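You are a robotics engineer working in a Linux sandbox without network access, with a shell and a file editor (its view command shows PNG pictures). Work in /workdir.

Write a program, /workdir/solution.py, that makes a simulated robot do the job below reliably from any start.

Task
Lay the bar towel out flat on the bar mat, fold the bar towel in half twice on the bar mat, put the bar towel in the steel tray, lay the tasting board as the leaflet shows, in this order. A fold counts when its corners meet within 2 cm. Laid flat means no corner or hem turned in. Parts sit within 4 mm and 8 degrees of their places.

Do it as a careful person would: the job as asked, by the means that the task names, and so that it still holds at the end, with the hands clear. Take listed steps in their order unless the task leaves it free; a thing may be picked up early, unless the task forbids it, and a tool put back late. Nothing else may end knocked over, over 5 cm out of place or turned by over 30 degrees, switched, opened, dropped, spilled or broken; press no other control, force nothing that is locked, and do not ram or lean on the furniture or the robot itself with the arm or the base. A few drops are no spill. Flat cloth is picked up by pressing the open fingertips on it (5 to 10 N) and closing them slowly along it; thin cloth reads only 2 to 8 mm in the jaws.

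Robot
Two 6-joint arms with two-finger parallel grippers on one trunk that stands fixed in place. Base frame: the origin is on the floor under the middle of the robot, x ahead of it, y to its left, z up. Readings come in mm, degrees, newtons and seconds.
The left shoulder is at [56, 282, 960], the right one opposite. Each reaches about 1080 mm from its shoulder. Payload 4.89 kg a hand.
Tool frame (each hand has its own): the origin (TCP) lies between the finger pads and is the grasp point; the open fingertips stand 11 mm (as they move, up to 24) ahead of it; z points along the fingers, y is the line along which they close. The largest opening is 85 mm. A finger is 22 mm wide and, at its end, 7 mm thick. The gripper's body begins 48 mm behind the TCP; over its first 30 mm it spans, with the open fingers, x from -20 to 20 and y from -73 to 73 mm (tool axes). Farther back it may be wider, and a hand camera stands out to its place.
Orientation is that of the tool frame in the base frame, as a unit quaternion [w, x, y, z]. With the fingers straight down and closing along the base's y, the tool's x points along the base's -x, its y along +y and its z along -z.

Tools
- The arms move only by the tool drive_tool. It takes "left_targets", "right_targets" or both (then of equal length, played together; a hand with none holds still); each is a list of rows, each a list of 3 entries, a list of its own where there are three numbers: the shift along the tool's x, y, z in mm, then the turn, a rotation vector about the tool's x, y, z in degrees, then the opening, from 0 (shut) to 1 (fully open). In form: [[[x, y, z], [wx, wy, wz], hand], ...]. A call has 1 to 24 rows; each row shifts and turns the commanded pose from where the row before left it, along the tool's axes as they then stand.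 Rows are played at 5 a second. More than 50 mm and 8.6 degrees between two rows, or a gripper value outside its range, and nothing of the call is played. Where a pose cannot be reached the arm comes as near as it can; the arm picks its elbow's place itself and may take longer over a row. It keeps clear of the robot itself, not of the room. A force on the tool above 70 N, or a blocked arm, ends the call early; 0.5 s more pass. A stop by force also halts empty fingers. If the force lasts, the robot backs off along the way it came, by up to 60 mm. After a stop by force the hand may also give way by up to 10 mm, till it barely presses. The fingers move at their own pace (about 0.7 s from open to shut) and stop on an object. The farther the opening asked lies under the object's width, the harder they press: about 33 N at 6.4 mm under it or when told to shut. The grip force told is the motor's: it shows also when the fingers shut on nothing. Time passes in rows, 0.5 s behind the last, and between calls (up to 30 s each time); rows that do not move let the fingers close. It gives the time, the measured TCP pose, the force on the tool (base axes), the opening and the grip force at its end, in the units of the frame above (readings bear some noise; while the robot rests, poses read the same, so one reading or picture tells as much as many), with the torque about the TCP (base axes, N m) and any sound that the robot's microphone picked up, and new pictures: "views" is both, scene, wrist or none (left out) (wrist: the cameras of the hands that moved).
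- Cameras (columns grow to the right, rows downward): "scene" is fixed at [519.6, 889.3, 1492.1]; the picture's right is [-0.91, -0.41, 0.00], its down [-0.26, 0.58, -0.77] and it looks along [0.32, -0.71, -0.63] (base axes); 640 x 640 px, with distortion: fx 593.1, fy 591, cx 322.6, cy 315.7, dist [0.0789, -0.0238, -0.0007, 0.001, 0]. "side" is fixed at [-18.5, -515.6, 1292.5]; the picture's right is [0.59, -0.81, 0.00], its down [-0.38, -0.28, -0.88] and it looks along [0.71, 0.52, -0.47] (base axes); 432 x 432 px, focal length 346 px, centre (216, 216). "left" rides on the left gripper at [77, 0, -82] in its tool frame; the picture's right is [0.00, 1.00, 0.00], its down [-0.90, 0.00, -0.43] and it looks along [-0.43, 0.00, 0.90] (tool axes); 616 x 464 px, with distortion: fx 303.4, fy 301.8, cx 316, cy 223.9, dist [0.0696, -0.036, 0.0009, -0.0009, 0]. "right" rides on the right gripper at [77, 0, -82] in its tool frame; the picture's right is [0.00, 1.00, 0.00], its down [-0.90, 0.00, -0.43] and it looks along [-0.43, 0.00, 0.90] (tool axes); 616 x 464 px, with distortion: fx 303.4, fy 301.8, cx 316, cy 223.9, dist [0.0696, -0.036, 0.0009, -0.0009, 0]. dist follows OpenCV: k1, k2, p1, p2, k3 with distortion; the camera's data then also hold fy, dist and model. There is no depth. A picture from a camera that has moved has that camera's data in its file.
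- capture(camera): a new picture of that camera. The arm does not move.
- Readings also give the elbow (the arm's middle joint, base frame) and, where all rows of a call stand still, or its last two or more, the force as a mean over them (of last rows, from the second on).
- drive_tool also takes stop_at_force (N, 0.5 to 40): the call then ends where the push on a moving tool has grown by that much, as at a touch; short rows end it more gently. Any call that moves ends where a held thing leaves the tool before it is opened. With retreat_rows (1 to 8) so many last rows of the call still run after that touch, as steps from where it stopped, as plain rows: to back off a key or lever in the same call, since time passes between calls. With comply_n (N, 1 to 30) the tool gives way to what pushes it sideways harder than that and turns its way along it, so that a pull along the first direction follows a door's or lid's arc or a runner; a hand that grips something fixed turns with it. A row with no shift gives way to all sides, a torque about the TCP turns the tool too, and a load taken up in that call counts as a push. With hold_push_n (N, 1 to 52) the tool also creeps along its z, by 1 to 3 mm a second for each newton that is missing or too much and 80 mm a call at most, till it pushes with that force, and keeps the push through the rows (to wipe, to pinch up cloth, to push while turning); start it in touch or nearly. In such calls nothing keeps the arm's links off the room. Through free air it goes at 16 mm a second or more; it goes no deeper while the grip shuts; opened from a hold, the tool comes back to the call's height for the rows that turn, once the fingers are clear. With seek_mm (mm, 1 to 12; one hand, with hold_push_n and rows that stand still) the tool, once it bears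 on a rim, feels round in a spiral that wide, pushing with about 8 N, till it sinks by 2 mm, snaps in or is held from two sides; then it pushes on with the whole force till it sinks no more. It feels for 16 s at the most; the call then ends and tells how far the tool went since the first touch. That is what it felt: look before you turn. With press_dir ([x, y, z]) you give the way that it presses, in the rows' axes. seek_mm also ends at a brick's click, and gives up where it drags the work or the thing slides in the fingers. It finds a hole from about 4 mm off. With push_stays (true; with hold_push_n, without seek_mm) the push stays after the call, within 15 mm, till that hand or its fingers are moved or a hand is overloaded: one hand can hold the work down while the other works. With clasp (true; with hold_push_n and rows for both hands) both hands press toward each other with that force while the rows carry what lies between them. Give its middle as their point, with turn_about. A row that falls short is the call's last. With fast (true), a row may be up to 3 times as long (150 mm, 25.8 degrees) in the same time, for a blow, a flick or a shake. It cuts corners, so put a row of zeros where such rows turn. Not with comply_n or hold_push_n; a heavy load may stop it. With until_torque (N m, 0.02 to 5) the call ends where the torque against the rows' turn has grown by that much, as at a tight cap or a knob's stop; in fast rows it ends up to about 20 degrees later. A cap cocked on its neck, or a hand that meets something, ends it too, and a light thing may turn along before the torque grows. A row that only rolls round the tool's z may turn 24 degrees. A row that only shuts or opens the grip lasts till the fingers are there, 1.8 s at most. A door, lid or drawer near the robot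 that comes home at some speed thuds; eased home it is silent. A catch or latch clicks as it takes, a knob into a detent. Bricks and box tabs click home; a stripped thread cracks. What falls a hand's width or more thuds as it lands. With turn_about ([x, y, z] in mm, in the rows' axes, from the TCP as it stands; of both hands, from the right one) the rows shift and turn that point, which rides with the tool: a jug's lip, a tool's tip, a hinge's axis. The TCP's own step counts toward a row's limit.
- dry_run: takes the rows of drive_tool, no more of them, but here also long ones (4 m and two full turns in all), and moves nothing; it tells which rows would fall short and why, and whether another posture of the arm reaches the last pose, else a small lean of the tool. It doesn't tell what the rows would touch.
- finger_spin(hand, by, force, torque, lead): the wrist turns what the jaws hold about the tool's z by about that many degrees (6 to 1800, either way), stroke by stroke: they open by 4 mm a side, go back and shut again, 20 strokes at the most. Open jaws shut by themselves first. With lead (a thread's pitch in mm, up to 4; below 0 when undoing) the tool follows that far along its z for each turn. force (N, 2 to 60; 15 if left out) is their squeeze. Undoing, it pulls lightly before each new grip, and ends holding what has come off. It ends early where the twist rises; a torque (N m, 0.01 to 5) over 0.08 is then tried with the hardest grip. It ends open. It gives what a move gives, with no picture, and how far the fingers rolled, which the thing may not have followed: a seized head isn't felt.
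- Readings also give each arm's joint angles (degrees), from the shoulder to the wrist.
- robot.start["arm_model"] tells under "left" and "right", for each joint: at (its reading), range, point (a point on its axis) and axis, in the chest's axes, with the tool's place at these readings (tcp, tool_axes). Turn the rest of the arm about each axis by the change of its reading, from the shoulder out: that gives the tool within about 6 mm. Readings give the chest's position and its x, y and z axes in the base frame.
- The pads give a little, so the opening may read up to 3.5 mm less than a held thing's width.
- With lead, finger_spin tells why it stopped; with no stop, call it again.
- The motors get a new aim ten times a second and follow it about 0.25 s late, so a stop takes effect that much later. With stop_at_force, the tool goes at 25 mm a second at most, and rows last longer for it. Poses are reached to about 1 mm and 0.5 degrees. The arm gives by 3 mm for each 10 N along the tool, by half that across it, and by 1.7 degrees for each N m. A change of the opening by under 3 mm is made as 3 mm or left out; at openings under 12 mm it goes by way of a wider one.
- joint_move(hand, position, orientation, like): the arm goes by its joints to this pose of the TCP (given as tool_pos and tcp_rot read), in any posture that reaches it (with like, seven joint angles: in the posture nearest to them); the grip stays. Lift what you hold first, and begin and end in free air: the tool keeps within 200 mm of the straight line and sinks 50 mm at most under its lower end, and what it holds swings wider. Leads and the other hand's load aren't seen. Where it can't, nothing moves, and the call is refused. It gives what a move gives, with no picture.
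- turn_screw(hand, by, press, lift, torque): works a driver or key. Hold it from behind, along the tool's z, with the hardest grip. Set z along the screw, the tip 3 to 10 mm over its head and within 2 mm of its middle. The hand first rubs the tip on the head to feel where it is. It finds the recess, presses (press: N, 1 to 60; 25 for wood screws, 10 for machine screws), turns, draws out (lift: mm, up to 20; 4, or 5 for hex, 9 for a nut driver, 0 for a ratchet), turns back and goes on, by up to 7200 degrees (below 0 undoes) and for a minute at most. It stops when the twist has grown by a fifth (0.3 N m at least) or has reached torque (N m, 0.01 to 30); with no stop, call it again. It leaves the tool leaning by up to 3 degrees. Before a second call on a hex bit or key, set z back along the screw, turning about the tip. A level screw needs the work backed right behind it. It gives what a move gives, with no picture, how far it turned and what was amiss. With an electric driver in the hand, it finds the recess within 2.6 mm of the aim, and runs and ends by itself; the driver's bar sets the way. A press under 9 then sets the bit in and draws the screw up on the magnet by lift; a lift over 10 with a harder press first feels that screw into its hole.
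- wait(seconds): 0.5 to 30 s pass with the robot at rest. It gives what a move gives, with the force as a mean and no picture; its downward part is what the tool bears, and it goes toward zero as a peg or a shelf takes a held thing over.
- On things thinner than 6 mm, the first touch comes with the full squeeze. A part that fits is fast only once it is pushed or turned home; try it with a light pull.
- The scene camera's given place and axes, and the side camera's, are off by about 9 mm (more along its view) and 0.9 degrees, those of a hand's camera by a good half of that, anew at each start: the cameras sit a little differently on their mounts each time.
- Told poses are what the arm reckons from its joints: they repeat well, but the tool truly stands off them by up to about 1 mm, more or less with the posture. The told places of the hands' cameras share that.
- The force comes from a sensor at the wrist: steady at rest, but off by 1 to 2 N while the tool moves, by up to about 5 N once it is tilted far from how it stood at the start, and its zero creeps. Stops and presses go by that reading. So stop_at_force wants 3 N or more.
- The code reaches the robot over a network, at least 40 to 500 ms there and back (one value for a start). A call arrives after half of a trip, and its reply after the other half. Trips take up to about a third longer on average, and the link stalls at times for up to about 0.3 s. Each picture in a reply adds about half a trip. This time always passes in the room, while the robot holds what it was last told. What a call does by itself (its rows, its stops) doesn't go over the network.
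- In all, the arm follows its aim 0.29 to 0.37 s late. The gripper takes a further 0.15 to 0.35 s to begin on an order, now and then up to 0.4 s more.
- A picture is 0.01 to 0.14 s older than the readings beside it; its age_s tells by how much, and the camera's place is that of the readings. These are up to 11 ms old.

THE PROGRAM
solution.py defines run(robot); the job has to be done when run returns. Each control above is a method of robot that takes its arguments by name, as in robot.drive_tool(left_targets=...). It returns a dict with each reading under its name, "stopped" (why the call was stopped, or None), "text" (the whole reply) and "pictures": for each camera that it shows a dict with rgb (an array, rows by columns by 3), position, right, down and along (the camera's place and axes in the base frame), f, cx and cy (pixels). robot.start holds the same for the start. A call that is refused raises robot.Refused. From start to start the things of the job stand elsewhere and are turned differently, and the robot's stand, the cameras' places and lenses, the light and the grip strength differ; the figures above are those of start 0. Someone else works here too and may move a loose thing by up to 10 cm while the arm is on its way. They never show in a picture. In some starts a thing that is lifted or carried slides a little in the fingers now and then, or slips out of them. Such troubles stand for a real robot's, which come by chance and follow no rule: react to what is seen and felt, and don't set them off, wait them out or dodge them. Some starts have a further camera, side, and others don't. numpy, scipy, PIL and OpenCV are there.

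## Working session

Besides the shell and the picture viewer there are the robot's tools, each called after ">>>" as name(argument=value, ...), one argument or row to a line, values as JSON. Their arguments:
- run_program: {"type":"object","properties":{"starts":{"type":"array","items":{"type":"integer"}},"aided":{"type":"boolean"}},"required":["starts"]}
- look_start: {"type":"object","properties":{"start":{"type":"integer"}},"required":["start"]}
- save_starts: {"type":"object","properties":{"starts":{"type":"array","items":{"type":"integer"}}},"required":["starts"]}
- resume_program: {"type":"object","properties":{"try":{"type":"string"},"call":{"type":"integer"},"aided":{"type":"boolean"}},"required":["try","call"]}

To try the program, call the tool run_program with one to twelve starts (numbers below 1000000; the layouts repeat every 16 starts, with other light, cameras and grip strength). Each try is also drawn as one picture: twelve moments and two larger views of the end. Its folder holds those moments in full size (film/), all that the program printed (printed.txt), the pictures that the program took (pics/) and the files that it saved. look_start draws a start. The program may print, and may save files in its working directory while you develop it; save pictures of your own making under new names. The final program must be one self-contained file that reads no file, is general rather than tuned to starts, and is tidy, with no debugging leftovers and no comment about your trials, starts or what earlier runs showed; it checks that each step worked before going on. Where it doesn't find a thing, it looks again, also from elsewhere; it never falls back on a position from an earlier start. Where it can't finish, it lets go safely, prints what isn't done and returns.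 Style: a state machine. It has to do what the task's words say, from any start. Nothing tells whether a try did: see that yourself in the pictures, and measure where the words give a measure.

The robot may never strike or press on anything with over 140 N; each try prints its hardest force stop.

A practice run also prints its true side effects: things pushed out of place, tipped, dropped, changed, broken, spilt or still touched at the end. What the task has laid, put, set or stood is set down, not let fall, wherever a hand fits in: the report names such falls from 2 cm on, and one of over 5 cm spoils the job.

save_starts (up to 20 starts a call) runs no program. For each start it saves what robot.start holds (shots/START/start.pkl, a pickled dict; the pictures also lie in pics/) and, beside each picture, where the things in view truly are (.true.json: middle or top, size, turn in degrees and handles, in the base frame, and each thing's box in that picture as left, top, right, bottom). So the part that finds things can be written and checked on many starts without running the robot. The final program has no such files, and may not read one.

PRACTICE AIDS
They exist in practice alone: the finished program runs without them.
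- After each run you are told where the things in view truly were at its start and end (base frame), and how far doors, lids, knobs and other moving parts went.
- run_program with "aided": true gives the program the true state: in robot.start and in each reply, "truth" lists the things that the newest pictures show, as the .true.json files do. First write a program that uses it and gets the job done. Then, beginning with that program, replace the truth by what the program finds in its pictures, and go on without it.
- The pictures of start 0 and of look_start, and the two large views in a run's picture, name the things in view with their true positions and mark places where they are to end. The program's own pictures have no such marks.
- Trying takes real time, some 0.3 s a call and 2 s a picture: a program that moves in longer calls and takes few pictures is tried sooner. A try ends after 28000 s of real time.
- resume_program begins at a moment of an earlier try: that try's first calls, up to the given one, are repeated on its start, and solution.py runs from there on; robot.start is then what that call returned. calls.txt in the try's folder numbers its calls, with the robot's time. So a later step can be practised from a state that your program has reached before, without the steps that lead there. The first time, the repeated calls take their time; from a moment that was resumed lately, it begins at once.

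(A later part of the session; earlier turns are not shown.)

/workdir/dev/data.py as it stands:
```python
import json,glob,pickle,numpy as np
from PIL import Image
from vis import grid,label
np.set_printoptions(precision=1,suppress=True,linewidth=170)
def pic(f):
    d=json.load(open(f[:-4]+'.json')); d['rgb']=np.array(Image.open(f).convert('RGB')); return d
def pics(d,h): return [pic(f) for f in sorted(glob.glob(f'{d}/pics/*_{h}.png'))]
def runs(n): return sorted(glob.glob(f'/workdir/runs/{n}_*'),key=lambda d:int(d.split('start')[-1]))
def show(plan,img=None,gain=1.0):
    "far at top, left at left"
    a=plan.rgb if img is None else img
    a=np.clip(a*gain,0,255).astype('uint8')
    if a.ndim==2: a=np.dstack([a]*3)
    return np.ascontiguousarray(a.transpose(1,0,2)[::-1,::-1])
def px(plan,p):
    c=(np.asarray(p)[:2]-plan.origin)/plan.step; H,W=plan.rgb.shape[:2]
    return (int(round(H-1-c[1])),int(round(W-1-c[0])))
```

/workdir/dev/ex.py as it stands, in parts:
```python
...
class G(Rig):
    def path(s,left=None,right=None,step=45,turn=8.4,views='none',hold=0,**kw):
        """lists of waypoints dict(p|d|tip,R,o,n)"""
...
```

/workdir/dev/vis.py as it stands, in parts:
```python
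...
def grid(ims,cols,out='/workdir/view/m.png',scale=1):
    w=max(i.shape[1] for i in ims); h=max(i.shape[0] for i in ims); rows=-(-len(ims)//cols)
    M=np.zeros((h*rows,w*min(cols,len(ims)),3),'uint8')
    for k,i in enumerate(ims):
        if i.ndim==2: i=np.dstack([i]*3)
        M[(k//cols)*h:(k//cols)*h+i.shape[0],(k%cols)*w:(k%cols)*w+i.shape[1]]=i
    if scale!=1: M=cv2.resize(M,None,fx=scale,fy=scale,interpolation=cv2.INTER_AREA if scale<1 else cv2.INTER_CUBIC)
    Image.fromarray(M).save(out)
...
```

>>> run_program(
  starts=[60,61,62,63,64,65,66,67,68,69,70,71],
  aided=true,
)

```text
start 60: the program ran to its end; ended at 480 s after 192 calls; force stops 1, the hardest at 70 N; side effects: none; picture: runs/010_start60/film.png
truly, at the start (base frame, mm): bar towel middle [945.0, -341.0, 761.0], its own corners [[885.0, -362.0, 741.0], [950.0, -431.0, 759.0], [985.0, -422.0, 744.0], [872.0, -274.0, 741.0]], 20% lying open; bar mat top [800.0, -10.0, 744.0], turned -90.0 degrees; towel tray top [725.0, -375.0, 744.0], turned -90.0 degrees; yellow taster glass middle [892.0, 340.0, 776.0], turned -98.0 degrees; yellow name block middle [812.0, 401.0, 756.0], turned -74.0 degrees; red taster glass middle [899.0, 512.0, 776.0], turned -95.0 degrees; red name block middle [799.0, 268.0, 756.0], turned -97.0 degrees; black taster glass middle [901.0, 228.0, 776.0], turned -100.0 degrees; black name block middle [821.0, 512.0, 756.0], turned -83.0 degrees; blue taster glass middle [916.0, 428.0, 776.0], turned -101.0 degrees; blue name block middle [801.0, 337.0, 756.0], turned -89.0 degrees; tasting board middle [705.0, 370.0, 755.0], turned -90.0 degrees; steel tray middle [725.0, -375.0, 751.0], turned -90.0 degrees
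truly, at the end (base frame, mm): bar towel middle [694.0, -40.0, 751.0], its own corners [[820.0, 42.0, 745.0], [650.0, 156.0, 757.0], [798.0, -128.0, 746.0], [680.0, -226.0, 745.0]], 52% lying open; bar mat top [800.0, -10.0, 744.0], turned -90.0 degrees; towel tray top [725.0, -375.0, 744.0], turned -90.0 degrees; yellow taster glass middle [892.0, 340.0, 776.0], turned -98.0 degrees; yellow name block middle [812.0, 401.0, 756.0], turned -74.0 degrees; red taster glass middle [899.0, 512.0, 776.0], turned -95.0 degrees; red name block middle [799.0, 268.0, 756.0], turned -97.0 degrees; black taster glass middle [902.0, 245.0, 776.0], turned -103.0 degrees; black name block middle [821.0, 512.0, 756.0], turned -83.0 degrees; blue taster glass middle [916.0, 428.0, 776.0], turned -101.0 degrees; blue name block middle [801.0, 337.0, 756.0], turned -89.0 degrees; steel tray middle [725.0, -375.0, 751.0], turned -90.0 degrees; tasting board middle [705.0, 370.0, 755.0], turned -90.0 degrees; leaflet middle [1111.0, 281.0, 873.0], turned -98.0 degrees

start 61: the program ran to its end; ended at 542 s after 203 calls; force stops 0; side effects: none; picture: runs/010_start61/film.png
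truly, at the start (base frame, mm): bar towel middle [945.0, -341.0, 761.0], its own corners [[885.0, -362.0, 741.0], [950.0, -431.0, 759.0], [985.0, -422.0, 744.0], [872.0, -274.0, 741.0]], 20% lying open; bar mat top [800.0, -10.0, 744.0], turned -90.0 degrees; towel tray top [725.0, -375.0, 744.0], turned -90.0 degrees; yellow taster glass middle [900.0, 335.0, 776.0], turned -126.0 degrees; yellow name block middle [820.0, 411.0, 756.0], turned -96.0 degrees; red taster glass middle [930.0, 533.0, 776.0], turned -77.0 degrees; red name block middle [791.0, 242.0, 756.0], turned -110.0 degrees; black taster glass middle [901.0, 232.0, 776.0], turned -109.0 degrees; black name block middle [945.0, 445.0, 756.0], turned -102.0 degrees; blue taster glass middle [892.0, 411.0, 776.0], turned -95.0 degrees; blue name block middle [806.0, 337.0, 756.0], turned -87.0 degrees; steel tray middle [725.0, -375.0, 751.0], turned -90.0 degrees; tasting board middle [705.0, 370.0, 755.0], turned -90.0 degrees; leaflet middle [1098.0, 249.0, 873.0], turned -84.0 degrees
truly, at the end (base frame, mm): bar towel middle [729.0, -37.0, 752.0], its own corners [[652.0, -142.0, 749.0], [832.0, -170.0, 745.0], [836.0, 91.0, 745.0], [623.0, 99.0, 750.0]], 69% lying open; bar mat top [800.0, -10.0, 744.0], turned -90.0 degrees; towel tray top [725.0, -375.0, 744.0], turned -90.0 degrees; yellow taster glass middle [900.0, 335.0, 776.0], turned -126.0 degrees; yellow name block middle [820.0, 411.0, 756.0], turned -96.0 degrees; red taster glass middle [930.0, 533.0, 776.0], turned -77.0 degrees; red name block middle [791.0, 242.0, 756.0], turned -110.0 degrees; black taster glass middle [889.0, 243.0, 776.0], turned -113.0 degrees; black name block middle [945.0, 445.0, 756.0], turned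 -102.0 degrees; blue taster glass middle [892.0, 411.0, 776.0], turned -95.0 degrees; blue name block middle [806.0, 337.0, 756.0], turned -87.0 degrees; steel tray middle [725.0, -375.0, 751.0], turned -90.0 degrees; tasting board middle [705.0, 370.0, 755.0], turned -90.0 degrees

start 62: the program ran to its end; ended at 477 s after 184 calls; force stops 0; side effects: none; picture: runs/010_start62/film.png
truly, at the start (base frame, mm): bar towel middle [945.0, -341.0, 761.0], its own corners [[885.0, -362.0, 741.0], [950.0, -431.0, 759.0], [985.0, -422.0, 744.0], [872.0, -274.0, 741.0]], 20% lying open; bar mat top [800.0, -10.0, 744.0], turned -90.0 degrees; towel tray top [725.0, -375.0, 744.0], turned -90.0 degrees; yellow taster glass middle [914.0, 320.0, 776.0], turned -91.0 degrees; yellow name block middle [810.0, 396.0, 756.0], turned -79.0 degrees; red taster glass middle [912.0, 545.0, 776.0], turned -81.0 degrees; red name block middle [857.0, 290.0, 756.0], turned -104.0 degrees; black taster glass middle [921.0, 257.0, 776.0], turned -91.0 degrees; black name block middle [795.0, 516.0, 756.0], turned -79.0 degrees; blue taster glass middle [911.0, 400.0, 776.0], turned -94.0 degrees; blue name block middle [808.0, 289.0, 756.0], turned -110.0 degrees; tasting board middle [705.0, 370.0, 755.0], turned -90.0 degrees; steel tray middle [725.0, -375.0, 751.0], turned -90.0 degrees
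truly, at the end (base frame, mm): bar towel middle [873.0, -39.0, 749.0], its own corners [[746.0, -86.0, 763.0], [926.0, -161.0, 758.0], [753.0, -44.0, 753.0], [892.0, 124.0, 752.0]], 50% lying open; bar mat top [800.0, -10.0, 744.0], turned -90.0 degrees; towel tray top [725.0, -375.0, 744.0], turned -90.0 degrees; yellow taster glass middle [913.0, 323.0, 777.0], turned -91.0 degrees; yellow name block middle [810.0, 396.0, 756.0], turned -79.0 degrees; red taster glass middle [912.0, 545.0, 776.0], turned -81.0 degrees; red name block middle [857.0, 290.0, 756.0], turned -104.0 degrees; black taster glass middle [925.0, 281.0, 776.0], turned -96.0 degrees; black name block middle [795.0, 516.0, 756.0], turned -79.0 degrees; blue taster glass middle [911.0, 400.0, 776.0], turned -94.0 degrees; blue name block middle [808.0, 289.0, 756.0], turned -110.0 degrees; wheat beer can middle [1145.0, -182.0, 797.0], turned -88.0 degrees; wheat beer can middle [1145.0, -100.0, 797.0], turned -105.0 degrees; amber beer can middle [1145.0, -264.0, 797.0], turned -71.0 degrees; steel tray middle [725.0, -375.0, 751.0], turned -90.0 degrees; amber beer can middle [1145.0, -346.0, 797.0], turned -105.0 degrees

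start 63: the program ran to its end; ended at 508 s after 185 calls; force stops 0; side effects: none; picture: runs/010_start63/film.png
truly, at the start (base frame, mm): bar towel middle [945.0, -341.0, 761.0], its own corners [[885.0, -362.0, 741.0], [950.0, -431.0, 759.0], [985.0, -422.0, 744.0], [872.0, -274.0, 741.0]], 20% lying open; bar mat top [800.0, -10.0, 744.0], turned -90.0 degrees; towel tray top [725.0, -375.0, 744.0], turned -90.0 degrees; yellow taster glass middle [975.0, 332.0, 776.0], turned -84.0 degrees; yellow name block middle [953.0, 400.0, 756.0], turned -77.0 degrees; red taster glass middle [845.0, 563.0, 776.0], turned -105.0 degrees; red name block middle [809.0, 262.0, 756.0], turned -86.0 degrees; black taster glass middle [932.0, 251.0, 776.0], turned -113.0 degrees; black name block middle [798.0, 485.0, 756.0], turned -99.0 degrees; blue taster glass middle [881.0, 442.0, 776.0], turned -103.0 degrees; blue name block middle [873.0, 365.0, 756.0], turned -89.0 degrees; steel tray middle [725.0, -375.0, 751.0], turned -90.0 degrees
truly, at the end (base frame, mm): bar towel middle [876.0, -39.0, 749.0], its own corners [[928.0, -239.0, 765.0], [795.0, -66.0, 748.0], [911.0, 134.0, 771.0], [756.0, 10.0, 770.0]], 50% lying open; bar mat top [800.0, -10.0, 744.0], turned -90.0 degrees; towel tray top [725.0, -375.0, 744.0], turned -90.0 degrees; yellow taster glass middle [975.0, 332.0, 776.0], turned -84.0 degrees; yellow name block middle [953.0, 400.0, 756.0], turned -77.0 degrees; red taster glass middle [845.0, 563.0, 776.0], turned -105.0 degrees; red name block middle [809.0, 262.0, 756.0], turned -86.0 degrees; black taster glass middle [932.0, 251.0, 776.0], turned -113.0 degrees; black name block middle [798.0, 485.0, 756.0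], turned -99.0 degrees; blue taster glass middle [881.0, 442.0, 776.0], turned -103.0 degrees; blue name block middle [873.0, 365.0, 756.0], turned -89.0 degrees; wheat beer can middle [1145.0, -182.0, 797.0], turned -88.0 degrees; amber beer can middle [1145.0, -264.0, 797.0], turned -71.0 degrees; wheat beer can middle [1145.0, -100.0, 797.0], turned -105.0 degrees; steel tray middle [725.0, -375.0, 751.0], turned -90.0 degrees; amber beer can middle [1145.0, -346.0, 797.0], turned -105.0 degrees

start 64: the program ran to its end; ended at 480 s after 176 calls; force stops 0; side effects: none; picture: runs/010_start64/film.png
truly, at the start (base frame, mm): bar towel middle [945.0, -341.0, 761.0], its own corners [[885.0, -362.0, 741.0], [950.0, -431.0, 759.0], [985.0, -422.0, 744.0], [872.0, -274.0, 741.0]], 20% lying open; bar mat top [800.0, -10.0, 744.0], turned -90.0 degrees; towel tray top [725.0, -375.0, 744.0], turned -90.0 degrees; yellow taster glass middle [897.0, 330.0, 776.0], turned -69.0 degrees; yellow name block middle [850.0, 413.0, 756.0], turned -92.0 degrees; red taster glass middle [783.0, 565.0, 776.0], turned -75.0 degrees; red name block middle [839.0, 244.0, 756.0], turned -122.0 degrees; black taster glass middle [905.0, 250.0, 776.0], turned -104.0 degrees; black name block middle [809.0, 465.0, 756.0], turned -112.0 degrees; blue taster glass middle [928.0, 400.0, 776.0], turned -86.0 degrees; blue name block middle [807.0, 364.0, 756.0], turned -97.0 degrees; tasting board middle [705.0, 370.0, 755.0], turned -90.0 degrees; steel tray middle [725.0, -375.0, 751.0], turned -90.0 degrees
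truly, at the end (base frame, mm): bar towel middle [915.0, -11.0, 754.0], its own corners [[941.0, 142.0, 745.0], [985.0, 79.0, 750.0], [893.0, -193.0, 745.0], [830.0, -80.0, 756.0]], 33% lying open; bar mat top [800.0, -10.0, 744.0], turned -90.0 degrees; towel tray top [725.0, -375.0, 744.0], turned -90.0 degrees; yellow taster glass middle [897.0, 330.0, 776.0], turned -69.0 degrees; yellow name block middle [850.0, 413.0, 756.0], turned -92.0 degrees; red taster glass middle [783.0, 565.0, 776.0], turned -75.0 degrees; red name block middle [839.0, 244.0, 756.0], turned -122.0 degrees; black taster glass middle [905.0, 250.0, 776.0], turned -104.0 degrees; black name block middle [809.0, 465.0, 756.0], turned -112.0 degrees; blue taster glass middle [928.0, 400.0, 776.0], turned -86.0 degrees; blue name block middle [807.0, 364.0, 756.0], turned -97.0 degrees; wheat beer can middle [1145.0, -182.0, 797.0], turned -88.0 degrees; wheat beer can middle [1145.0, -100.0, 797.0], turned -105.0 degrees; amber beer can middle [1145.0, -264.0, 797.0], turned -71.0 degrees; amber beer can middle [1145.0, -346.0, 797.0], turned -105.0 degrees; wheat beer can middle [1227.0, -182.0, 797.0], turned -105.0 degrees

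start 65: the program ran to its end; ended at 557 s after 216 calls; force stops 0; side effects: none; picture: runs/010_start65/film.png
truly, at the start (base frame, mm): bar towel middle [945.0, -341.0, 761.0], its own corners [[885.0, -362.0, 741.0], [950.0, -431.0, 759.0], [985.0, -422.0, 744.0], [872.0, -274.0, 741.0]], 20% lying open; bar mat top [800.0, -10.0, 744.0], turned -90.0 degrees; towel tray top [725.0, -375.0, 744.0], turned -90.0 degrees; yellow taster glass middle [930.0, 329.0, 776.0], turned -81.0 degrees; yellow name block middle [849.0, 390.0, 756.0], turned -112.0 degrees; red taster glass middle [944.0, 486.0, 776.0], turned -79.0 degrees; red name block middle [800.0, 247.0, 756.0], turned -99.0 degrees; black taster glass middle [954.0, 247.0, 776.0], turned -100.0 degrees; black name block middle [843.0, 460.0, 756.0], turned -49.0 degrees; blue taster glass middle [951.0, 413.0, 776.0], turned -109.0 degrees; blue name block middle [820.0, 312.0, 756.0], turned -109.0 degrees; steel tray middle [725.0, -375.0, 751.0], turned -90.0 degrees
truly, at the end (base frame, mm): bar towel middle [781.0, -25.0, 747.0], its own corners [[905.0, -183.0, 745.0], [667.0, -174.0, 747.0], [654.0, 131.0, 745.0], [891.0, 147.0, 754.0]], 91% lying open; bar mat top [800.0, -10.0, 744.0], turned -90.0 degrees; towel tray top [725.0, -375.0, 744.0], turned -90.0 degrees; yellow taster glass middle [930.0, 329.0, 776.0], turned -81.0 degrees; yellow name block middle [849.0, 390.0, 756.0], turned -112.0 degrees; red taster glass middle [944.0, 486.0, 776.0], turned -79.0 degrees; red name block middle [800.0, 247.0, 756.0], turned -99.0 degrees; black taster glass middle [954.0, 247.0, 776.0], turned -100.0 degrees; black name block middle [843.0, 460.0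, 756.0], turned -49.0 degrees; blue taster glass middle [951.0, 413.0, 776.0], turned -109.0 degrees; blue name block middle [820.0, 312.0, 756.0], turned -109.0 degrees; tasting board middle [705.0, 370.0, 755.0], turned -90.0 degrees; leaflet middle [1115.0, 355.0, 873.0], turned -96.0 degrees; wheat beer can middle [1145.0, -100.0, 797.0], turned -105.0 degrees; wheat beer can middle [1145.0, -182.0, 797.0], turned -88.0 degrees

start 66: the program ran to its end; ended at 551 s after 204 calls; force stops 1, the hardest at 76 N; side effects: none; picture: runs/010_start66/film.png
truly, at the start (base frame, mm): bar towel middle [945.0, -341.0, 761.0], its own corners [[885.0, -362.0, 741.0], [950.0, -431.0, 759.0], [985.0, -422.0, 744.0], [872.0, -274.0, 741.0]], 20% lying open; bar mat top [800.0, -10.0, 744.0], turned -90.0 degrees; towel tray top [725.0, -375.0, 744.0], turned -90.0 degrees; yellow taster glass middle [902.0, 350.0, 776.0], turned -88.0 degrees; yellow name block middle [817.0, 400.0, 756.0], turned -75.0 degrees; red taster glass middle [800.0, 558.0, 776.0], turned -74.0 degrees; red name block middle [821.0, 246.0, 756.0], turned -89.0 degrees; black taster glass middle [891.0, 227.0, 776.0], turned -83.0 degrees; black name block middle [826.0, 482.0, 756.0], turned -92.0 degrees; blue taster glass middle [891.0, 470.0, 776.0], turned -103.0 degrees; blue name block middle [794.0, 323.0, 756.0], turned -101.0 degrees; tasting board middle [705.0, 370.0, 755.0], turned -90.0 degrees; steel tray middle [725.0, -375.0, 751.0], turned -90.0 degrees
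truly, at the end (base frame, mm): bar towel middle [775.0, 54.0, 761.0], its own corners [[706.0, 66.0, 751.0], [740.0, 21.0, 745.0], [730.0, 37.0, 769.0], [768.0, 156.0, 745.0]], 22% lying open; bar mat top [800.0, -10.0, 744.0], turned -90.0 degrees; towel tray top [725.0, -375.0, 744.0], turned -90.0 degrees; yellow taster glass middle [902.0, 350.0, 776.0], turned -88.0 degrees; yellow name block middle [817.0, 400.0, 756.0], turned -75.0 degrees; red taster glass middle [800.0, 558.0, 776.0], turned -74.0 degrees; red name block middle [821.0, 246.0, 756.0], turned -89.0 degrees; black taster glass middle [891.0, 227.0, 776.0], turned -83.0 degrees; black name block middle [826.0, 482.0, 756.0], turned -92.0 degrees; blue taster glass middle [891.0, 470.0, 776.0], turned -103.0 degrees; blue name block middle [794.0, 323.0, 756.0], turned -101.0 degrees; tasting board middle [705.0, 370.0, 755.0], turned -90.0 degrees; steel tray middle [725.0, -375.0, 751.0], turned -90.0 degrees; leaflet middle [1085.0, 352.0, 873.0], turned -82.0 degrees

start 67: the program ran to its end; ended at 845 s after 289 calls; force stops 0; side effects: none; picture: runs/010_start67/film.png
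truly, at the start (base frame, mm): bar towel middle [945.0, -341.0, 761.0], its own corners [[885.0, -362.0, 741.0], [950.0, -431.0, 759.0], [985.0, -422.0, 744.0], [872.0, -274.0, 741.0]], 20% lying open; bar mat top [800.0, -10.0, 744.0], turned -90.0 degrees; towel tray top [725.0, -375.0, 744.0], turned -90.0 degrees; yellow taster glass middle [871.0, 341.0, 776.0], turned -93.0 degrees; yellow name block middle [929.0, 344.0, 756.0], turned -120.0 degrees; red taster glass middle [891.0, 544.0, 776.0], turned -57.0 degrees; red name block middle [821.0, 230.0, 756.0], turned -93.0 degrees; black taster glass middle [873.0, 248.0, 776.0], turned -84.0 degrees; black name block middle [822.0, 449.0, 756.0], turned -70.0 degrees; blue taster glass middle [908.0, 436.0, 776.0], turned -66.0 degrees; blue name block middle [804.0, 319.0, 756.0], turned -119.0 degrees; steel tray middle [725.0, -375.0, 751.0], turned -90.0 degrees
truly, at the end (base frame, mm): bar towel middle [742.0, -22.0, 747.0], its own corners [[620.0, -171.0, 745.0], [867.0, -174.0, 745.0], [856.0, 105.0, 752.0], [630.0, 112.0, 745.0]], 85% lying open; bar mat top [800.0, -10.0, 744.0], turned -90.0 degrees; towel tray top [725.0, -375.0, 744.0], turned -90.0 degrees; yellow taster glass middle [871.0, 341.0, 776.0], turned -93.0 degrees; yellow name block middle [929.0, 344.0, 756.0], turned -120.0 degrees; red taster glass middle [891.0, 544.0, 776.0], turned -57.0 degrees; red name block middle [821.0, 230.0, 756.0], turned -93.0 degrees; black taster glass middle [873.0, 248.0, 776.0], turned -84.0 degrees; black name block middle [822.0, 449.0, 756.0], turned -70.0 degrees; blue taster glass middle [908.0, 436.0, 776.0], turned -66.0 degrees; blue name block middle [804.0, 319.0, 756.0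], turned -119.0 degrees; steel tray middle [725.0, -375.0, 751.0], turned -90.0 degrees; wheat beer can middle [1145.0, -182.0, 797.0], turned -88.0 degrees; wheat beer can middle [1145.0, -100.0, 797.0], turned -105.0 degrees; amber beer can middle [1145.0, -264.0, 797.0], turned -71.0 degrees; amber beer can middle [1145.0, -346.0, 797.0], turned -105.0 degrees

start 68: the program ran to its end; ended at 513 s after 186 calls; force stops 0; side effects: none; picture: runs/010_start68/film.png
truly, at the start (base frame, mm): bar towel middle [945.0, -341.0, 761.0], its own corners [[885.0, -362.0, 741.0], [950.0, -431.0, 759.0], [985.0, -422.0, 744.0], [872.0, -274.0, 741.0]], 20% lying open; bar mat top [800.0, -10.0, 744.0], turned -90.0 degrees; towel tray top [725.0, -375.0, 744.0], turned -90.0 degrees; yellow taster glass middle [920.0, 331.0, 776.0], turned -107.0 degrees; yellow name block middle [828.0, 399.0, 756.0], turned -109.0 degrees; red taster glass middle [842.0, 567.0, 776.0], turned -74.0 degrees; red name block middle [860.0, 258.0, 756.0], turned -106.0 degrees; black taster glass middle [928.0, 248.0, 776.0], turned -95.0 degrees; black name block middle [842.0, 496.0, 756.0], turned -120.0 degrees; blue taster glass middle [892.0, 417.0, 776.0], turned -96.0 degrees; blue name block middle [795.0, 243.0, 756.0], turned -109.0 degrees; steel tray middle [725.0, -375.0, 751.0], turned -90.0 degrees
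truly, at the end (base frame, mm): bar towel middle [702.0, -15.0, 749.0], its own corners [[852.0, 118.0, 757.0], [631.0, 102.0, 745.0], [589.0, -158.0, 741.0], [653.0, 10.0, 746.0]], 61% lying open; bar mat top [800.0, -10.0, 744.0], turned -90.0 degrees; towel tray top [725.0, -375.0, 744.0], turned -90.0 degrees; yellow taster glass middle [920.0, 331.0, 776.0], turned -107.0 degrees; yellow name block middle [828.0, 399.0, 756.0], turned -109.0 degrees; red taster glass middle [842.0, 567.0, 776.0], turned -74.0 degrees; red name block middle [860.0, 258.0, 756.0], turned -106.0 degrees; black taster glass middle [928.0, 248.0, 776.0], turned -95.0 degrees; black name block middle [842.0, 496.0, 756.0], turned -120.0 degrees; blue taster glass middle [892.0, 417.0, 776.0], turned -96.0 degrees; blue name block middle [795.0, 243.0, 756.0], turned -109.0 degrees; steel tray middle [725.0, -375.0, 751.0], turned -90.0 degrees; tasting board middle [705.0, 370.0, 755.0], turned -90.0 degrees

start 69: the program ran to its end; ended at 559 s after 189 calls; force stops 1, the hardest at 78 N; side effects: none; picture: runs/010_start69/film.png
truly, at the start (base frame, mm): bar towel middle [945.0, -341.0, 761.0], its own corners [[885.0, -362.0, 741.0], [950.0, -431.0, 759.0], [985.0, -422.0, 744.0], [872.0, -274.0, 741.0]], 20% lying open; bar mat top [800.0, -10.0, 744.0], turned -90.0 degrees; towel tray top [725.0, -375.0, 744.0], turned -90.0 degrees; yellow taster glass middle [938.0, 353.0, 776.0], turned -81.0 degrees; yellow name block middle [875.0, 358.0, 756.0], turned -107.0 degrees; red taster glass middle [959.0, 512.0, 776.0], turned -91.0 degrees; red name block middle [800.0, 259.0, 756.0], turned -108.0 degrees; black taster glass middle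 [905.0, 234.0, 776.0], turned -62.0 degrees; black name block middle [796.0, 512.0, 756.0], turned -62.0 degrees; blue taster glass middle [920.0, 436.0, 776.0], turned -113.0 degrees; blue name block middle [805.0, 371.0, 756.0], turned -108.0 degrees; tasting board middle [705.0, 370.0, 755.0], turned -90.0 degrees; steel tray middle [725.0, -375.0, 751.0], turned -90.0 degrees
truly, at the end (base frame, mm): bar towel middle [656.0, -43.0, 751.0], its own corners [[794.0, -6.0, 751.0], [628.0, 110.0, 747.0], [731.0, -100.0, 745.0], [633.0, -183.0, 753.0]], 47% lying open; bar mat top [800.0, -10.0, 744.0], turned -90.0 degrees; towel tray top [725.0, -375.0, 744.0], turned -90.0 degrees; yellow taster glass middle [938.0, 353.0, 776.0], turned -81.0 degrees; yellow name block middle [875.0, 358.0, 756.0], turned -107.0 degrees; red taster glass middle [959.0, 512.0, 776.0], turned -91.0 degrees; red name block middle [800.0, 259.0, 756.0], turned -108.0 degrees; black taster glass middle [905.0, 234.0, 776.0], turned -62.0 degrees; black name block middle [796.0, 512.0, 756.0], turned -62.0 degrees; blue taster glass middle [920.0, 436.0, 776.0], turned -113.0 degrees; blue name block middle [805.0, 371.0, 756.0], turned -108.0 degrees; steel tray middle [725.0, -375.0, 751.0], turned -90.0 degrees; tasting board middle [705.0, 370.0, 755.0], turned -90.0 degrees

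start 70: the program ran to its end; ended at 453 s after 170 calls; force stops 0; side effects: none; picture: runs/010_start70/film.png
truly, at the start (base frame, mm): bar towel middle [945.0, -341.0, 761.0], its own corners [[885.0, -362.0, 741.0], [950.0, -431.0, 759.0], [985.0, -422.0, 744.0], [872.0, -274.0, 741.0]], 20% lying open; bar mat top [800.0, -10.0, 744.0], turned -90.0 degrees; towel tray top [725.0, -375.0, 744.0], turned -90.0 degrees; yellow taster glass middle [934.0, 344.0, 776.0], turned -85.0 degrees; yellow name block middle [861.0, 363.0, 756.0], turned -108.0 degrees; red taster glass middle [905.0, 523.0, 776.0], turned -56.0 degrees; red name block middle [848.0, 233.0, 756.0], turned -87.0 degrees; black taster glass middle [923.0, 246.0, 776.0], turned -122.0 degrees; black name block middle [822.0, 529.0, 756.0], turned -113.0 degrees; blue taster glass middle [883.0, 443.0, 776.0], turned -100.0 degrees; blue name block middle [808.0, 378.0, 756.0], turned -90.0 degrees; steel tray middle [725.0, -375.0, 751.0], turned -90.0 degrees
truly, at the end (base frame, mm): bar towel middle [908.0, -60.0, 754.0], its own corners [[760.0, -9.0, 752.0], [957.0, 122.0, 761.0], [862.0, -167.0, 751.0], [908.0, -205.0, 752.0]], 50% lying open; bar mat top [800.0, -10.0, 744.0], turned -90.0 degrees; towel tray top [725.0, -375.0, 744.0], turned -90.0 degrees; yellow taster glass middle [934.0, 344.0, 776.0], turned -85.0 degrees; yellow name block middle [861.0, 363.0, 756.0], turned -108.0 degrees; red taster glass middle [905.0, 523.0, 776.0], turned -56.0 degrees; red name block middle [848.0, 233.0, 756.0], turned -87.0 degrees; black taster glass middle [923.0, 246.0, 776.0], turned -122.0 degrees; black name block middle [822.0, 529.0,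 756.0], turned -113.0 degrees; blue taster glass middle [883.0, 443.0, 776.0], turned -100.0 degrees; blue name block middle [808.0, 378.0, 756.0], turned -90.0 degrees; wheat beer can middle [1145.0, -182.0, 797.0], turned -88.0 degrees; amber beer can middle [1145.0, -264.0, 797.0], turned -71.0 degrees; wheat beer can middle [1145.0, -100.0, 797.0], turned -105.0 degrees; steel tray middle [725.0, -375.0, 751.0], turned -90.0 degrees; leaflet middle [1128.0, 324.0, 873.0], turned -91.0 degrees

start 71: the program ran to its end; ended at 497 s after 182 calls; force stops 0; side effects: none; picture: runs/010_start71/film.png
truly, at the start (base frame, mm): bar towel middle [945.0, -341.0, 761.0], its own corners [[885.0, -362.0, 741.0], [950.0, -431.0, 759.0], [985.0, -422.0, 744.0], [872.0, -274.0, 741.0]], 20% lying open; bar mat top [800.0, -10.0, 744.0], turned -90.0 degrees; towel tray top [725.0, -375.0, 744.0], turned -90.0 degrees; yellow taster glass middle [915.0, 321.0, 776.0], turned -89.0 degrees; yellow name block middle [801.0, 424.0, 756.0], turned -74.0 degrees; red taster glass middle [868.0, 527.0, 776.0], turned -96.0 degrees; red name block middle [838.0, 231.0, 756.0], turned -115.0 degrees; black taster glass middle [898.0, 225.0, 776.0], turned -99.0 degrees; black name block middle [796.0, 486.0, 756.0], turned -89.0 degrees; blue taster glass middle [878.0, 392.0, 776.0], turned -120.0 degrees; blue name block middle [837.0, 306.0, 756.0], turned -76.0 degrees; tasting board middle [705.0, 370.0, 755.0], turned -90.0 degrees; steel tray middle [725.0, -375.0, 751.0], turned -90.0 degrees
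truly, at the end (base frame, mm): bar towel middle [732.0, -6.0, 749.0], its own corners [[603.0, 155.0, 747.0], [840.0, 131.0, 745.0], [835.0, -155.0, 751.0], [617.0, -159.0, 745.0]], 85% lying open; bar mat top [800.0, -10.0, 744.0], turned -90.0 degrees; towel tray top [725.0, -375.0, 744.0], turned -90.0 degrees; yellow taster glass middle [915.0, 321.0, 776.0], turned -89.0 degrees; yellow name block middle [801.0, 424.0, 756.0], turned -74.0 degrees; red taster glass middle [868.0, 527.0, 776.0], turned -96.0 degrees; red name block middle [838.0, 231.0, 756.0], turned -115.0 degrees; black taster glass middle [899.0, 235.0, 776.0], turned -100.0 degrees; black name block middle [796.0, 486.0, 756.0], turned -89.0 degrees; blue taster glass middle [878.0, 392.0, 776.0], turned -120.0 degrees; blue name block middle [837.0, 306.0, 756.0], turned -76.0 degrees; steel tray middle [725.0, -375.0, 751.0], turned -90.0 degrees; tasting board middle [705.0, 370.0, 755.0], turned -90.0 degrees
```

```bash
cd /workdir; for d in runs/010_*; do echo $d $(head -1 $d/log.txt | cut -c1-50); grep '^==' $d/log.txt | sed -E 's/.*flat=(.).* open ([0-9.]+).*/\2\1/; s/F$//' | tr '\n' ' '; echo " miss $(grep -c MISS $d/log.txt) lost $(grep -c LOST $d/log.txt)"; done; cat runs/010_*/log.txt | grep '!!' | sed -E 's/^ *!! [0-9]+ //; s/[0-9.]+/N/g' | cut -c1-150 | sort | uniq -c | sort -rn | head; python3 - <<'EOF'
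import sys,glob; sys.path.insert(0,'dev')
from data import *
ims=[]
for d in runs('010')[:6]:
    ims+=[np.array(Image.open(f)) for f in sorted(glob.glob(d+'/top*.png'))[1:8]]
grid(ims,7,scale=0.5)
EOF
```

```text
runs/010_start60 mat [799.4 -11.4] -0.05 [368.9 430.5] 743.1 {'left
0.2 0.21 0.28 0.49 0.7 0.62 0.36 0.47 0.38 0.39 0.48 0.26 0.22 0.24 0.27 0.54 0.54 0.43 0.42  miss 3 lost 5
runs/010_start61 mat [800.7 -11.5] -0.08 [368.4 429.2] 741.7 {'left
0.2 0.32 0.6 0.88 0.9 0.89 0.94 0.8 0.84 0.6 0.84 0.88 0.92 0.93 0.93 0.86 0.58 0.85 0.76  miss 2 lost 0
runs/010_start62 mat [800.5 -9.8] -0.05 [366.2 427.9] 743.7 {'left
0.2 0.27 0.58 0.87 0.4 0.55 0.8 0.29 0.51 0.47 0.52 0.52 0.52 0.51 0.51 0.49 0.5  miss 0 lost 2
runs/010_start63 mat [798.4 -10.3] 0.04 [367.8 429.5] 743.7 {'left'
0.2 0.25 0.33 0.31 0.74 0.91 0.93 0.61 0.65 0.5 0.51 0.48 0.58 0.58 0.8 0.84 0.63 0.47  miss 1 lost 2
runs/010_start64 mat [801.5 -10.2] 0.18 [368.2 429. ] 744.0 {'left'
0.2 0.27 0.49 0.82 0.71 0.77 0.78 0.55 0.48 0.48 0.48 0.25 0.25 0.29 0.24 0.3 0.28  miss 3 lost 3
runs/010_start65 mat [800.7 -10.9] 0.01 [370.2 431.5] 741.2 {'left'
0.2 0.21 0.3 0.52 0.95 0.93 0.96 0.97 0.91 0.53 0.58 0.56 0.53 0.56 0.54 0.28 0.78 0.94 0.91 0.91 0.91 0.91 0.91 0.91 0.91 0.91 0.91 0.91 0.91 0.91 0.91 0.91 0.91 0.91  miss 18 lost 2
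runs/010_start66 mat [801.8 -10. ] 0.16 [367.7 428.8] 744.2 {'left'
0.2 0.3 0.42 0.45 0.45 0.8 0.46 0.51 0.28 0.28 0.28 0.28 0.28 0.28 0.28 0.28 0.28 0.28 0.28 0.28 0.28 0.28 0.28 0.28 0.29 0.47 0.48 0.64 0.53 0.4  miss 15 lost 6
runs/010_start67 mat [799.7 -10.4] 0.07 [369. 430.] 741.3 {'left':
0.2 0.33 0.54 0.68 0.85 0.76 0.83 0.85 0.85 0.85 0.85 0.85 0.85 0.85 0.85 0.85 0.85 0.85 0.85 0.85 0.85 0.85 0.85 0.85 0.85 0.85 0.85 0.85 0.85 0.85 0.85 0.85 0.85 0.85 0.85 0.85 0.85 0.85 0.85 0.85 0.85 0.85 0.85 0.85 0.85 0.85 0.85 0.85 0.85 0.85 0.85 0.85 0.85 0.85 0.85 0.85 0.85 0.85 0.85 0.85 0.85 0.85 0.85 0.85 0.85 0.85 0.85 0.85 0.85 0.85 0.85 0.85 0.85 0.85 0.85 0.85 0.85 0.85 0.85 0.85 0.85 0.85 0.85 0.85 0.85 0.85 0.85 0.85 0.85 0.85 0.85 0.85 0.85 0.85 0.85 0.85 0.85 0.85 0.85 0.85 0.85 0.85 0.85 0.85 0.85 0.85 0.85 0.85 0.85 0.85  miss 103 lost 0
runs/010_start68 mat [800. -8.7] 0.12 [367. 428.6] 743.6 {'left'
0.2 0.37 0.44 0.44 0.71 0.65 0.55 0.52 0.51 0.63 0.49 0.5 0.51 0.84 0.54 0.53 0.55 0.53  miss 2 lost 0
runs/010_start69 mat [799.9 -8.4] -0.08 [367.1 427.8] 742.2 {'left
0.2 0.35 0.35 0.35 0.35 0.35 0.35 0.35 0.35 0.35 0.35 0.35 0.35 0.35 0.35 0.35 0.35 0.35 0.35 0.28 0.3 0.41 0.68 0.24 0.32 0.37 0.26 0.29 0.53  miss 17 lost 3
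runs/010_start70 mat [801.4 -11. ] -0.22 [367.7 429.1] 743.7 {'left
0.2 0.28 0.34 0.52 0.35 0.33 0.33 0.29 0.36 0.38 0.38 0.41 0.42 0.43 0.48 0.48  miss 1 lost 0
runs/010_start71 mat [799.5 -11.9] 0.05 [367.4 428.9] 743.3 {'left'
0.2 0.45 0.62 0.81 0.31 0.36 0.39 0.4 0.68 0.57 0.41 0.49 0.62 0.48 0.84 0.86 0.55  miss 0 lost 4
    211 stops so far: N, the hardest at N N
    119 left hand out of reach, approached as far as the arm can: row N (row N: the arm would meet the other arm; short by N mm and N degrees)
     75 hardest press of base, trunk or arm so far: N N | stops so far: N, the hardest at N N
     44 hardest press of base, trunk or arm so far: N N | stops so far: N
     19 right hand out of reach, approached as far as the arm can: row N (row N: the arm would meet the other arm; short by N mm and N degrees)
     12 left hand out of reach, approached as far as the arm can: row N (row N: the arm would meet the other arm; short by N mm and N degrees) | right hand ou
      5 stopped in row N (left hand): the held thing left the tool; the commanded pose is now the measured one
      4 stopped in row N (right hand): the held thing left the tool; the commanded pose is now the measured one
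      4 left hand out of reach, approached as far as the arm can: row N (row N: the arm would meet the other arm; short by N mm and N degrees) | hardest press
      2 the left wrist leant on something, up to N N | hardest press of base, trunk or arm so far: N N | stops so far: N, the hardest at N N
```

View /workdir/view/m.png

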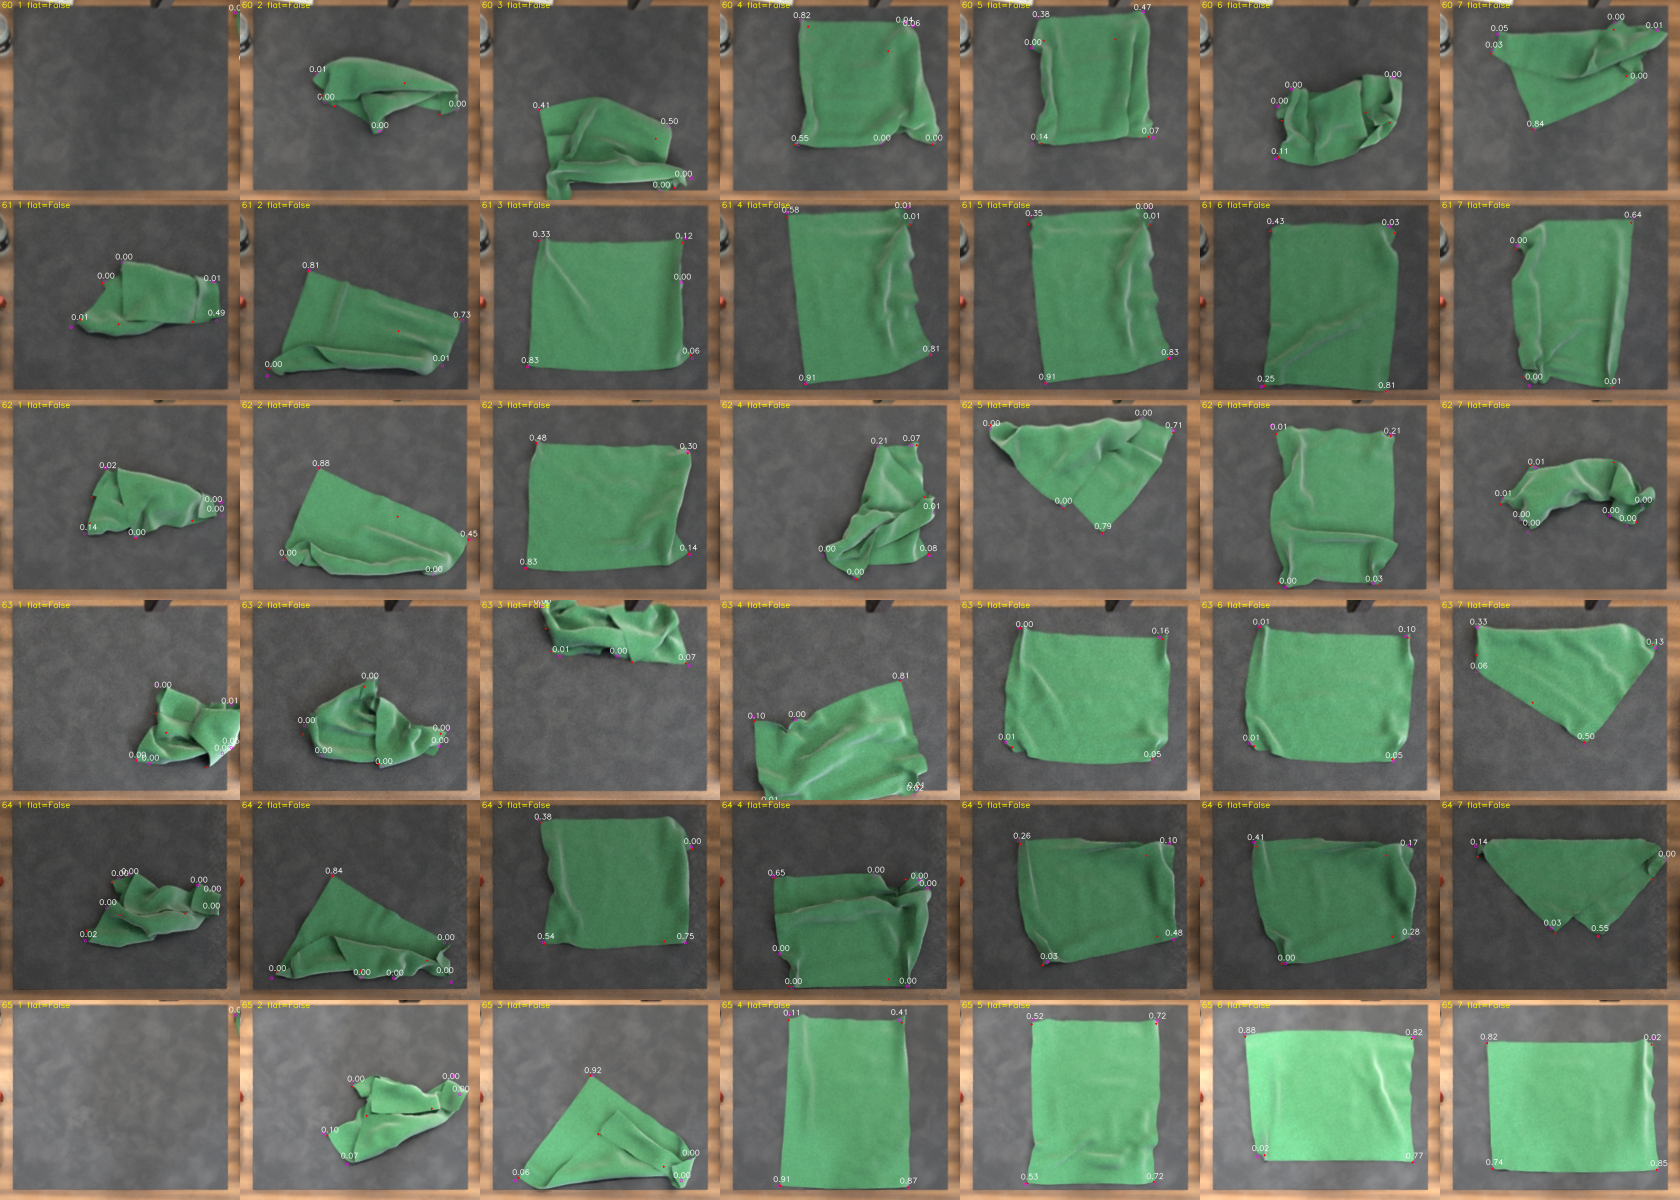

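```bash
cd /workdir && for s in 60 66 69; do echo "--- $s"; grep -n -m1 -B6 -A2 -E 'force|leant|blocked' runs/010_start$s/log.txt | cut -c1-250; done; echo; grep -h -B4 LOST runs/010_start6[2345]/log.txt | grep -v PAR | cut -c1-190 | head -60
```

```text
--- 60
25-192s #76 taut 272.4 o 2.6 4.8
26-== 7 flat=False t204 #80 real581 (737 44 745) (888 128 747) (936 -117 779) (843 -142 760) open 0.47 top 800
27-PAR {'gap': 36, 'tail': 14, 'inset': 9, 'sweep': 10, 'press': 3, 'extra': 6}
28-204s #80 pair (array([738.,  42.]), 0.84) (array([ 834., -165.]), 0.0) o 85.1 85.1
29-216s #86 taut 124.9 o 1.6 2.6
30-223s #88 LOST o 1.6 2.6
31:   !! 89 stops so far: 1, the hardest at 70 N | stopped in row 5 (right hand): the force on the tool passed its limit at 70 N (the readings are from after the stop); the commanded pose is now the measured one
32-   !! 90 stops so far: 1, the hardest at 70 N
33-   !! 91 stops so far: 1, the hardest at 70 N
--- 66
16-PAR {'gap': 36, 'tail': 8, 'inset': 5, 'sweep': 10, 'press': 0, 'extra': 0}
17-134s #47 pair (array([820.,   8.]), 0.84) (array([ 633., -188.]), 0.0) o 85.0 85.0
18-150s #53 taut 287.9 o 2.3 2.0
19-== 5 flat=False t163 #57 real436 (905 122 745) (657 69 751) (764 -197 745) (949 -173 764) open 0.8 top 777
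20-PAR {'gap': 36, 'tail': 14, 'inset': 9, 'sweep': 0, 'press': 3, 'extra': 6}
21-163s #57 pair (array([908., 121.]), 0.01) (array([662.,  70.]), 0.81) o 85.0 85.0
22:   !! 60 the left forearm leant on something, up to 74 N | hardest press of base, trunk or arm so far: 70 N | stops so far: 1 | stopped in row 8 (left hand): the arm was blocked (forearm on the other arm); the commanded pose is now the measured on
23-   !! 61 left hand out of reach, approached as far as the arm can: row 1 (row 1: the arm would meet the other arm; short by 14.0 mm and 0.0 degrees) | right hand out of reach, approached as far as the arm can: row 1 (row 1: the arm would meet the 
24-172s #61 LOST o 0.0 2.3
--- 69
84-208s #68 pair (array([742., -51.]), 0.0) (array([ 765., -203.]), 0.55) o 85.3 85.3
85-212s #69 MISS o 40.0 40.7
86-   !! 70 right hand out of reach, approached as far as the arm can: row 1 (row 1: the arm would meet the other arm; short by 27.0 mm and 3.0 degrees)
87-== 18 flat=False t219 #72 real354 (876 1 752) (760 71 745) (730 -65 750) (747 -162 747) open 0.35 top 787
88-PAR {'gap': 36, 'tail': 3, 'inset': 9, 'sweep': 0, 'press': 3, 'extra': 0}
89-219s #72 pair (array([742., -50.]), 0.0) (array([ 765., -203.]), 0.6) o 85.0 85.3
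90:   !! 77 stops so far: 1, the hardest at 78 N | stopped in row 4 (left hand): the force on the tool passed its limit at 78 N (the readings are from after the stop) (hand on the other arm); the commanded pose is now the measured one
91-232s #77 LOST o 3.6 2.5
92-   !! 78 stops so far: 1, the hardest at 78 N | stopped in row 8 (right hand): the held thing left the tool; the commanded pose is now the measured one

== 3 flat=False t106 #39 real290 (909 117 745) (659 137 750) (688 -186 746) (889 -185 745) open 0.87 top 781
106s #39 pair (array([662., 136.]), 0.83) (array([910., 117.]), 0.48) o 85.2 85.2
   !! 43 stopped in row 4 (left hand): the held thing left the tool; the commanded pose is now the measured one
116s #43 LOST o 0.0 2.9
--
183s #69 pair (array([623.,  57.]), 0.0) (array([ 924., -152.]), 0.21) o 85.2 85.2
199s #75 taut 356.3 o 0.8 2.3
   !! 76 stopped in row 18 (left hand): the held thing left the tool; the commanded pose is now the measured one
203s #76 LOST o 0.0 2.3
--
== 1 flat=False t62 #19 real164 (768 -81 763) (675 -42 745) (730 -102 749) (661 -184 747) open 0.25 top 805
62s #19 pair (array([675., -43.]), 0.0) (array([ 783., -227.]), 0.01) o 85.2 84.8
   !! 23 left hand out of reach, approached as far as the arm can: row 4 (row 4: the arm would meet the other arm; short by 17.0 mm and 0.0 degrees) | right hand out of reach, approached as 
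74s #23 LOST o 2.3 3.6
--
== 15 flat=False t437 #158 real1328 (620 -125 749) (675 77 753) (957 76 745) (942 -121 745) open 0.84 top 775
437s #158 pair (array([646.,  77.]), 0.02) (array([ 619., -124.]), 0.7) o 85.2 85.2
   !! 162 right hand out of reach, approached as far as the arm can: row 1 (row 1: the arm would meet the other arm; short by 8.0 mm and 0.0 degrees)
446s #162 LOST o 2.9 2.3
--
277s #98 MISS o 4.4 0.4
== 10 flat=False t284 #101 real737 (627 96 757) (654 -102 745) (857 -179 745) (637 -168 745) open 0.48 top 771
284s #101 pair (array([637.,  98.]), 0.05) (array([ 862., -169.]), 0.04) o 85.2 85.2
296s #106 LOST o 3.2 0.4
== 11 flat=False t309 #111 real806 (774 154 747) (679 62 745) (699 -47 750) (797 68 761) open 0.25 top 793
309s #111 pair (array([785., 149.]), 0.0) (array([710., -47.]), 0.0) o 85.2 85.2
322s #117 taut 120.5 o 2.8 3.2
330s #119 LOST o 2.8 3.2
--
== 14 flat=False t399 #146 real1212 (682 76 745) (741 51 753) (631 -96 760) (705 -93 745) open 0.24 top 789
399s #146 pair (array([745.,  48.]), 0.0) (array([ 618., -107.]), 0.0) o 85.2 84.8
   !! 151 left hand out of reach, approached as far as the arm can: row 1 (row 1: the arm would meet the other arm; short by 33.0 mm and 7.0 degrees) | right hand out of reach, approached as
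411s #151 LOST o 2.0 11.6
--
== 8 flat=False t241 #93 real655 (674 -195 745) (916 -186 745) (918 137 748) (685 114 745) open 0.91 top 772
241s #93 pair (array([921., 135.]), 0.75) (array([ 920., -185.]), 0.08) o 85.3 85.3
   !! 97 stopped in row 4 (right hand): the held thing left the tool; the commanded pose is now the measured one
250s #97 LOST o 2.3 0.0
--
== 14 flat=False t369 #145 real1051 (687 -210 745) (833 -87 753) (713 142 745) (865 -14 755) open 0.54 top 771
369s #145 pair (array([713., 140.]), 0.0) (array([869., -15.]), 0.84) o 85.3 84.8
   !! 150 left hand out of reach, approached as far as the arm can: row 2 (row 2: the arm would meet the other arm; short by 21.0 mm and 5.0 degrees)
379s #150 LOST o 2.3 2.3
```

```bash
cd /workdir && python3 - <<'EOF'
import sys,glob; sys.path.insert(0,'dev')
from data import *
ims=[]
for s,ks in ((61,(6,11,12,13,14)),(65,(4,5,6,7,8,17,18)),(63,(5,6)),(67,(4,6))):
    ims+=[np.array(Image.open(f'runs/010_start{s}/top{k:02d}.png')) for k in ks]
grid(ims,4,scale=0.85)
EOF
grep -v '!!' runs/010_start65/log.txt | sed -n 8,36p | cut -c1-170
```

```text
== 3 flat=False t107 #39 real289 (844 9 745) (640 153 745) (727 -6 752) (662 -137 769) open 0.52 top 773
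PAR {'gap': 44, 'tail': 3, 'inset': 5, 'sweep': 0, 'press': 3, 'extra': 0}
107s #39 pair (array([640., 151.]), 0.06) (array([844.,   8.]), 0.92) o 84.8 84.8
121s #45 taut 182.9 o 2.7 2.3
== 4 flat=False t135 #50 real373 (950 -133 747) (955 93 746) (624 110 747) (621 -145 745) open 0.95 top 760
PAR {'gap': 36, 'tail': 14, 'inset': 9, 'sweep': 10, 'press': 3, 'extra': 6}
135s #50 pair (array([625., 109.]), 0.91) (array([ 622., -144.]), 0.87) o 85.3 85.3
147s #56 taut 166.7 o 2.3 2.3
== 5 flat=False t161 #61 real445 (948 -162 745) (947 87 747) (629 96 745) (632 -157 745) open 0.93 top 759
PAR {'gap': 36, 'tail': 14, 'inset': 5, 'sweep': 10, 'press': 3, 'extra': 6}
161s #61 pair (array([ 632., -157.]), 0.72) (array([ 953., -162.]), 0.72) o 85.3 85.3
176s #67 taut 260.7 o 2.3 2.3
== 6 flat=False t189 #72 real518 (671 -195 745) (918 -193 747) (922 140 745) (685 101 745) open 0.96 top 764
PAR {'gap': 36, 'tail': 14, 'inset': 5, 'sweep': 0, 'press': 3, 'extra': 6}
189s #72 pair (array([923., 139.]), 0.88) (array([ 920., -195.]), 0.82) o 85.3 85.3
202s #78 taut 259.5 o 2.3 2.3
== 7 flat=False t214 #82 real581 (656 -203 745) (906 -193 745) (909 136 747) (658 125 745) open 0.97 top 758
PAR {'gap': 44, 'tail': 8, 'inset': 5, 'sweep': 0, 'press': 3, 'extra': 6}
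214s #82 pair (array([660., 124.]), 0.74) (array([ 658., -205.]), 0.85) o 84.8 85.3
228s #88 taut 259.8 o 2.3 2.7
== 8 flat=False t241 #93 real655 (674 -195 745) (916 -186 745) (918 137 748) (685 114 745) open 0.91 top 772
PAR {'gap': 36, 'tail': 8, 'inset': 13, 'sweep': 0, 'press': 0, 'extra': 0}
241s #93 pair (array([921., 135.]), 0.75) (array([ 920., -185.]), 0.08) o 85.3 85.3
250s #97 LOST o 2.3 0.0
== 9 flat=False t261 #102 real706 (692 -178 745) (910 -61 745) (780 118 753) (723 131 745) open 0.53 top 791
PAR {'gap': 44, 'tail': 8, 'inset': 5, 'sweep': 10, 'press': 3, 'extra': 6}
261s #102 pair (array([718., 136.]), 0.0) (array([ 695., -179.]), 0.74) o 84.8 85.3
276s #108 taut 337.7 o 2.3 2.7
== 10 flat=False t288 #112 real795 (671 -189 745) (888 -68 750) (738 150 745) (821 64 755) open 0.58 top 769
```

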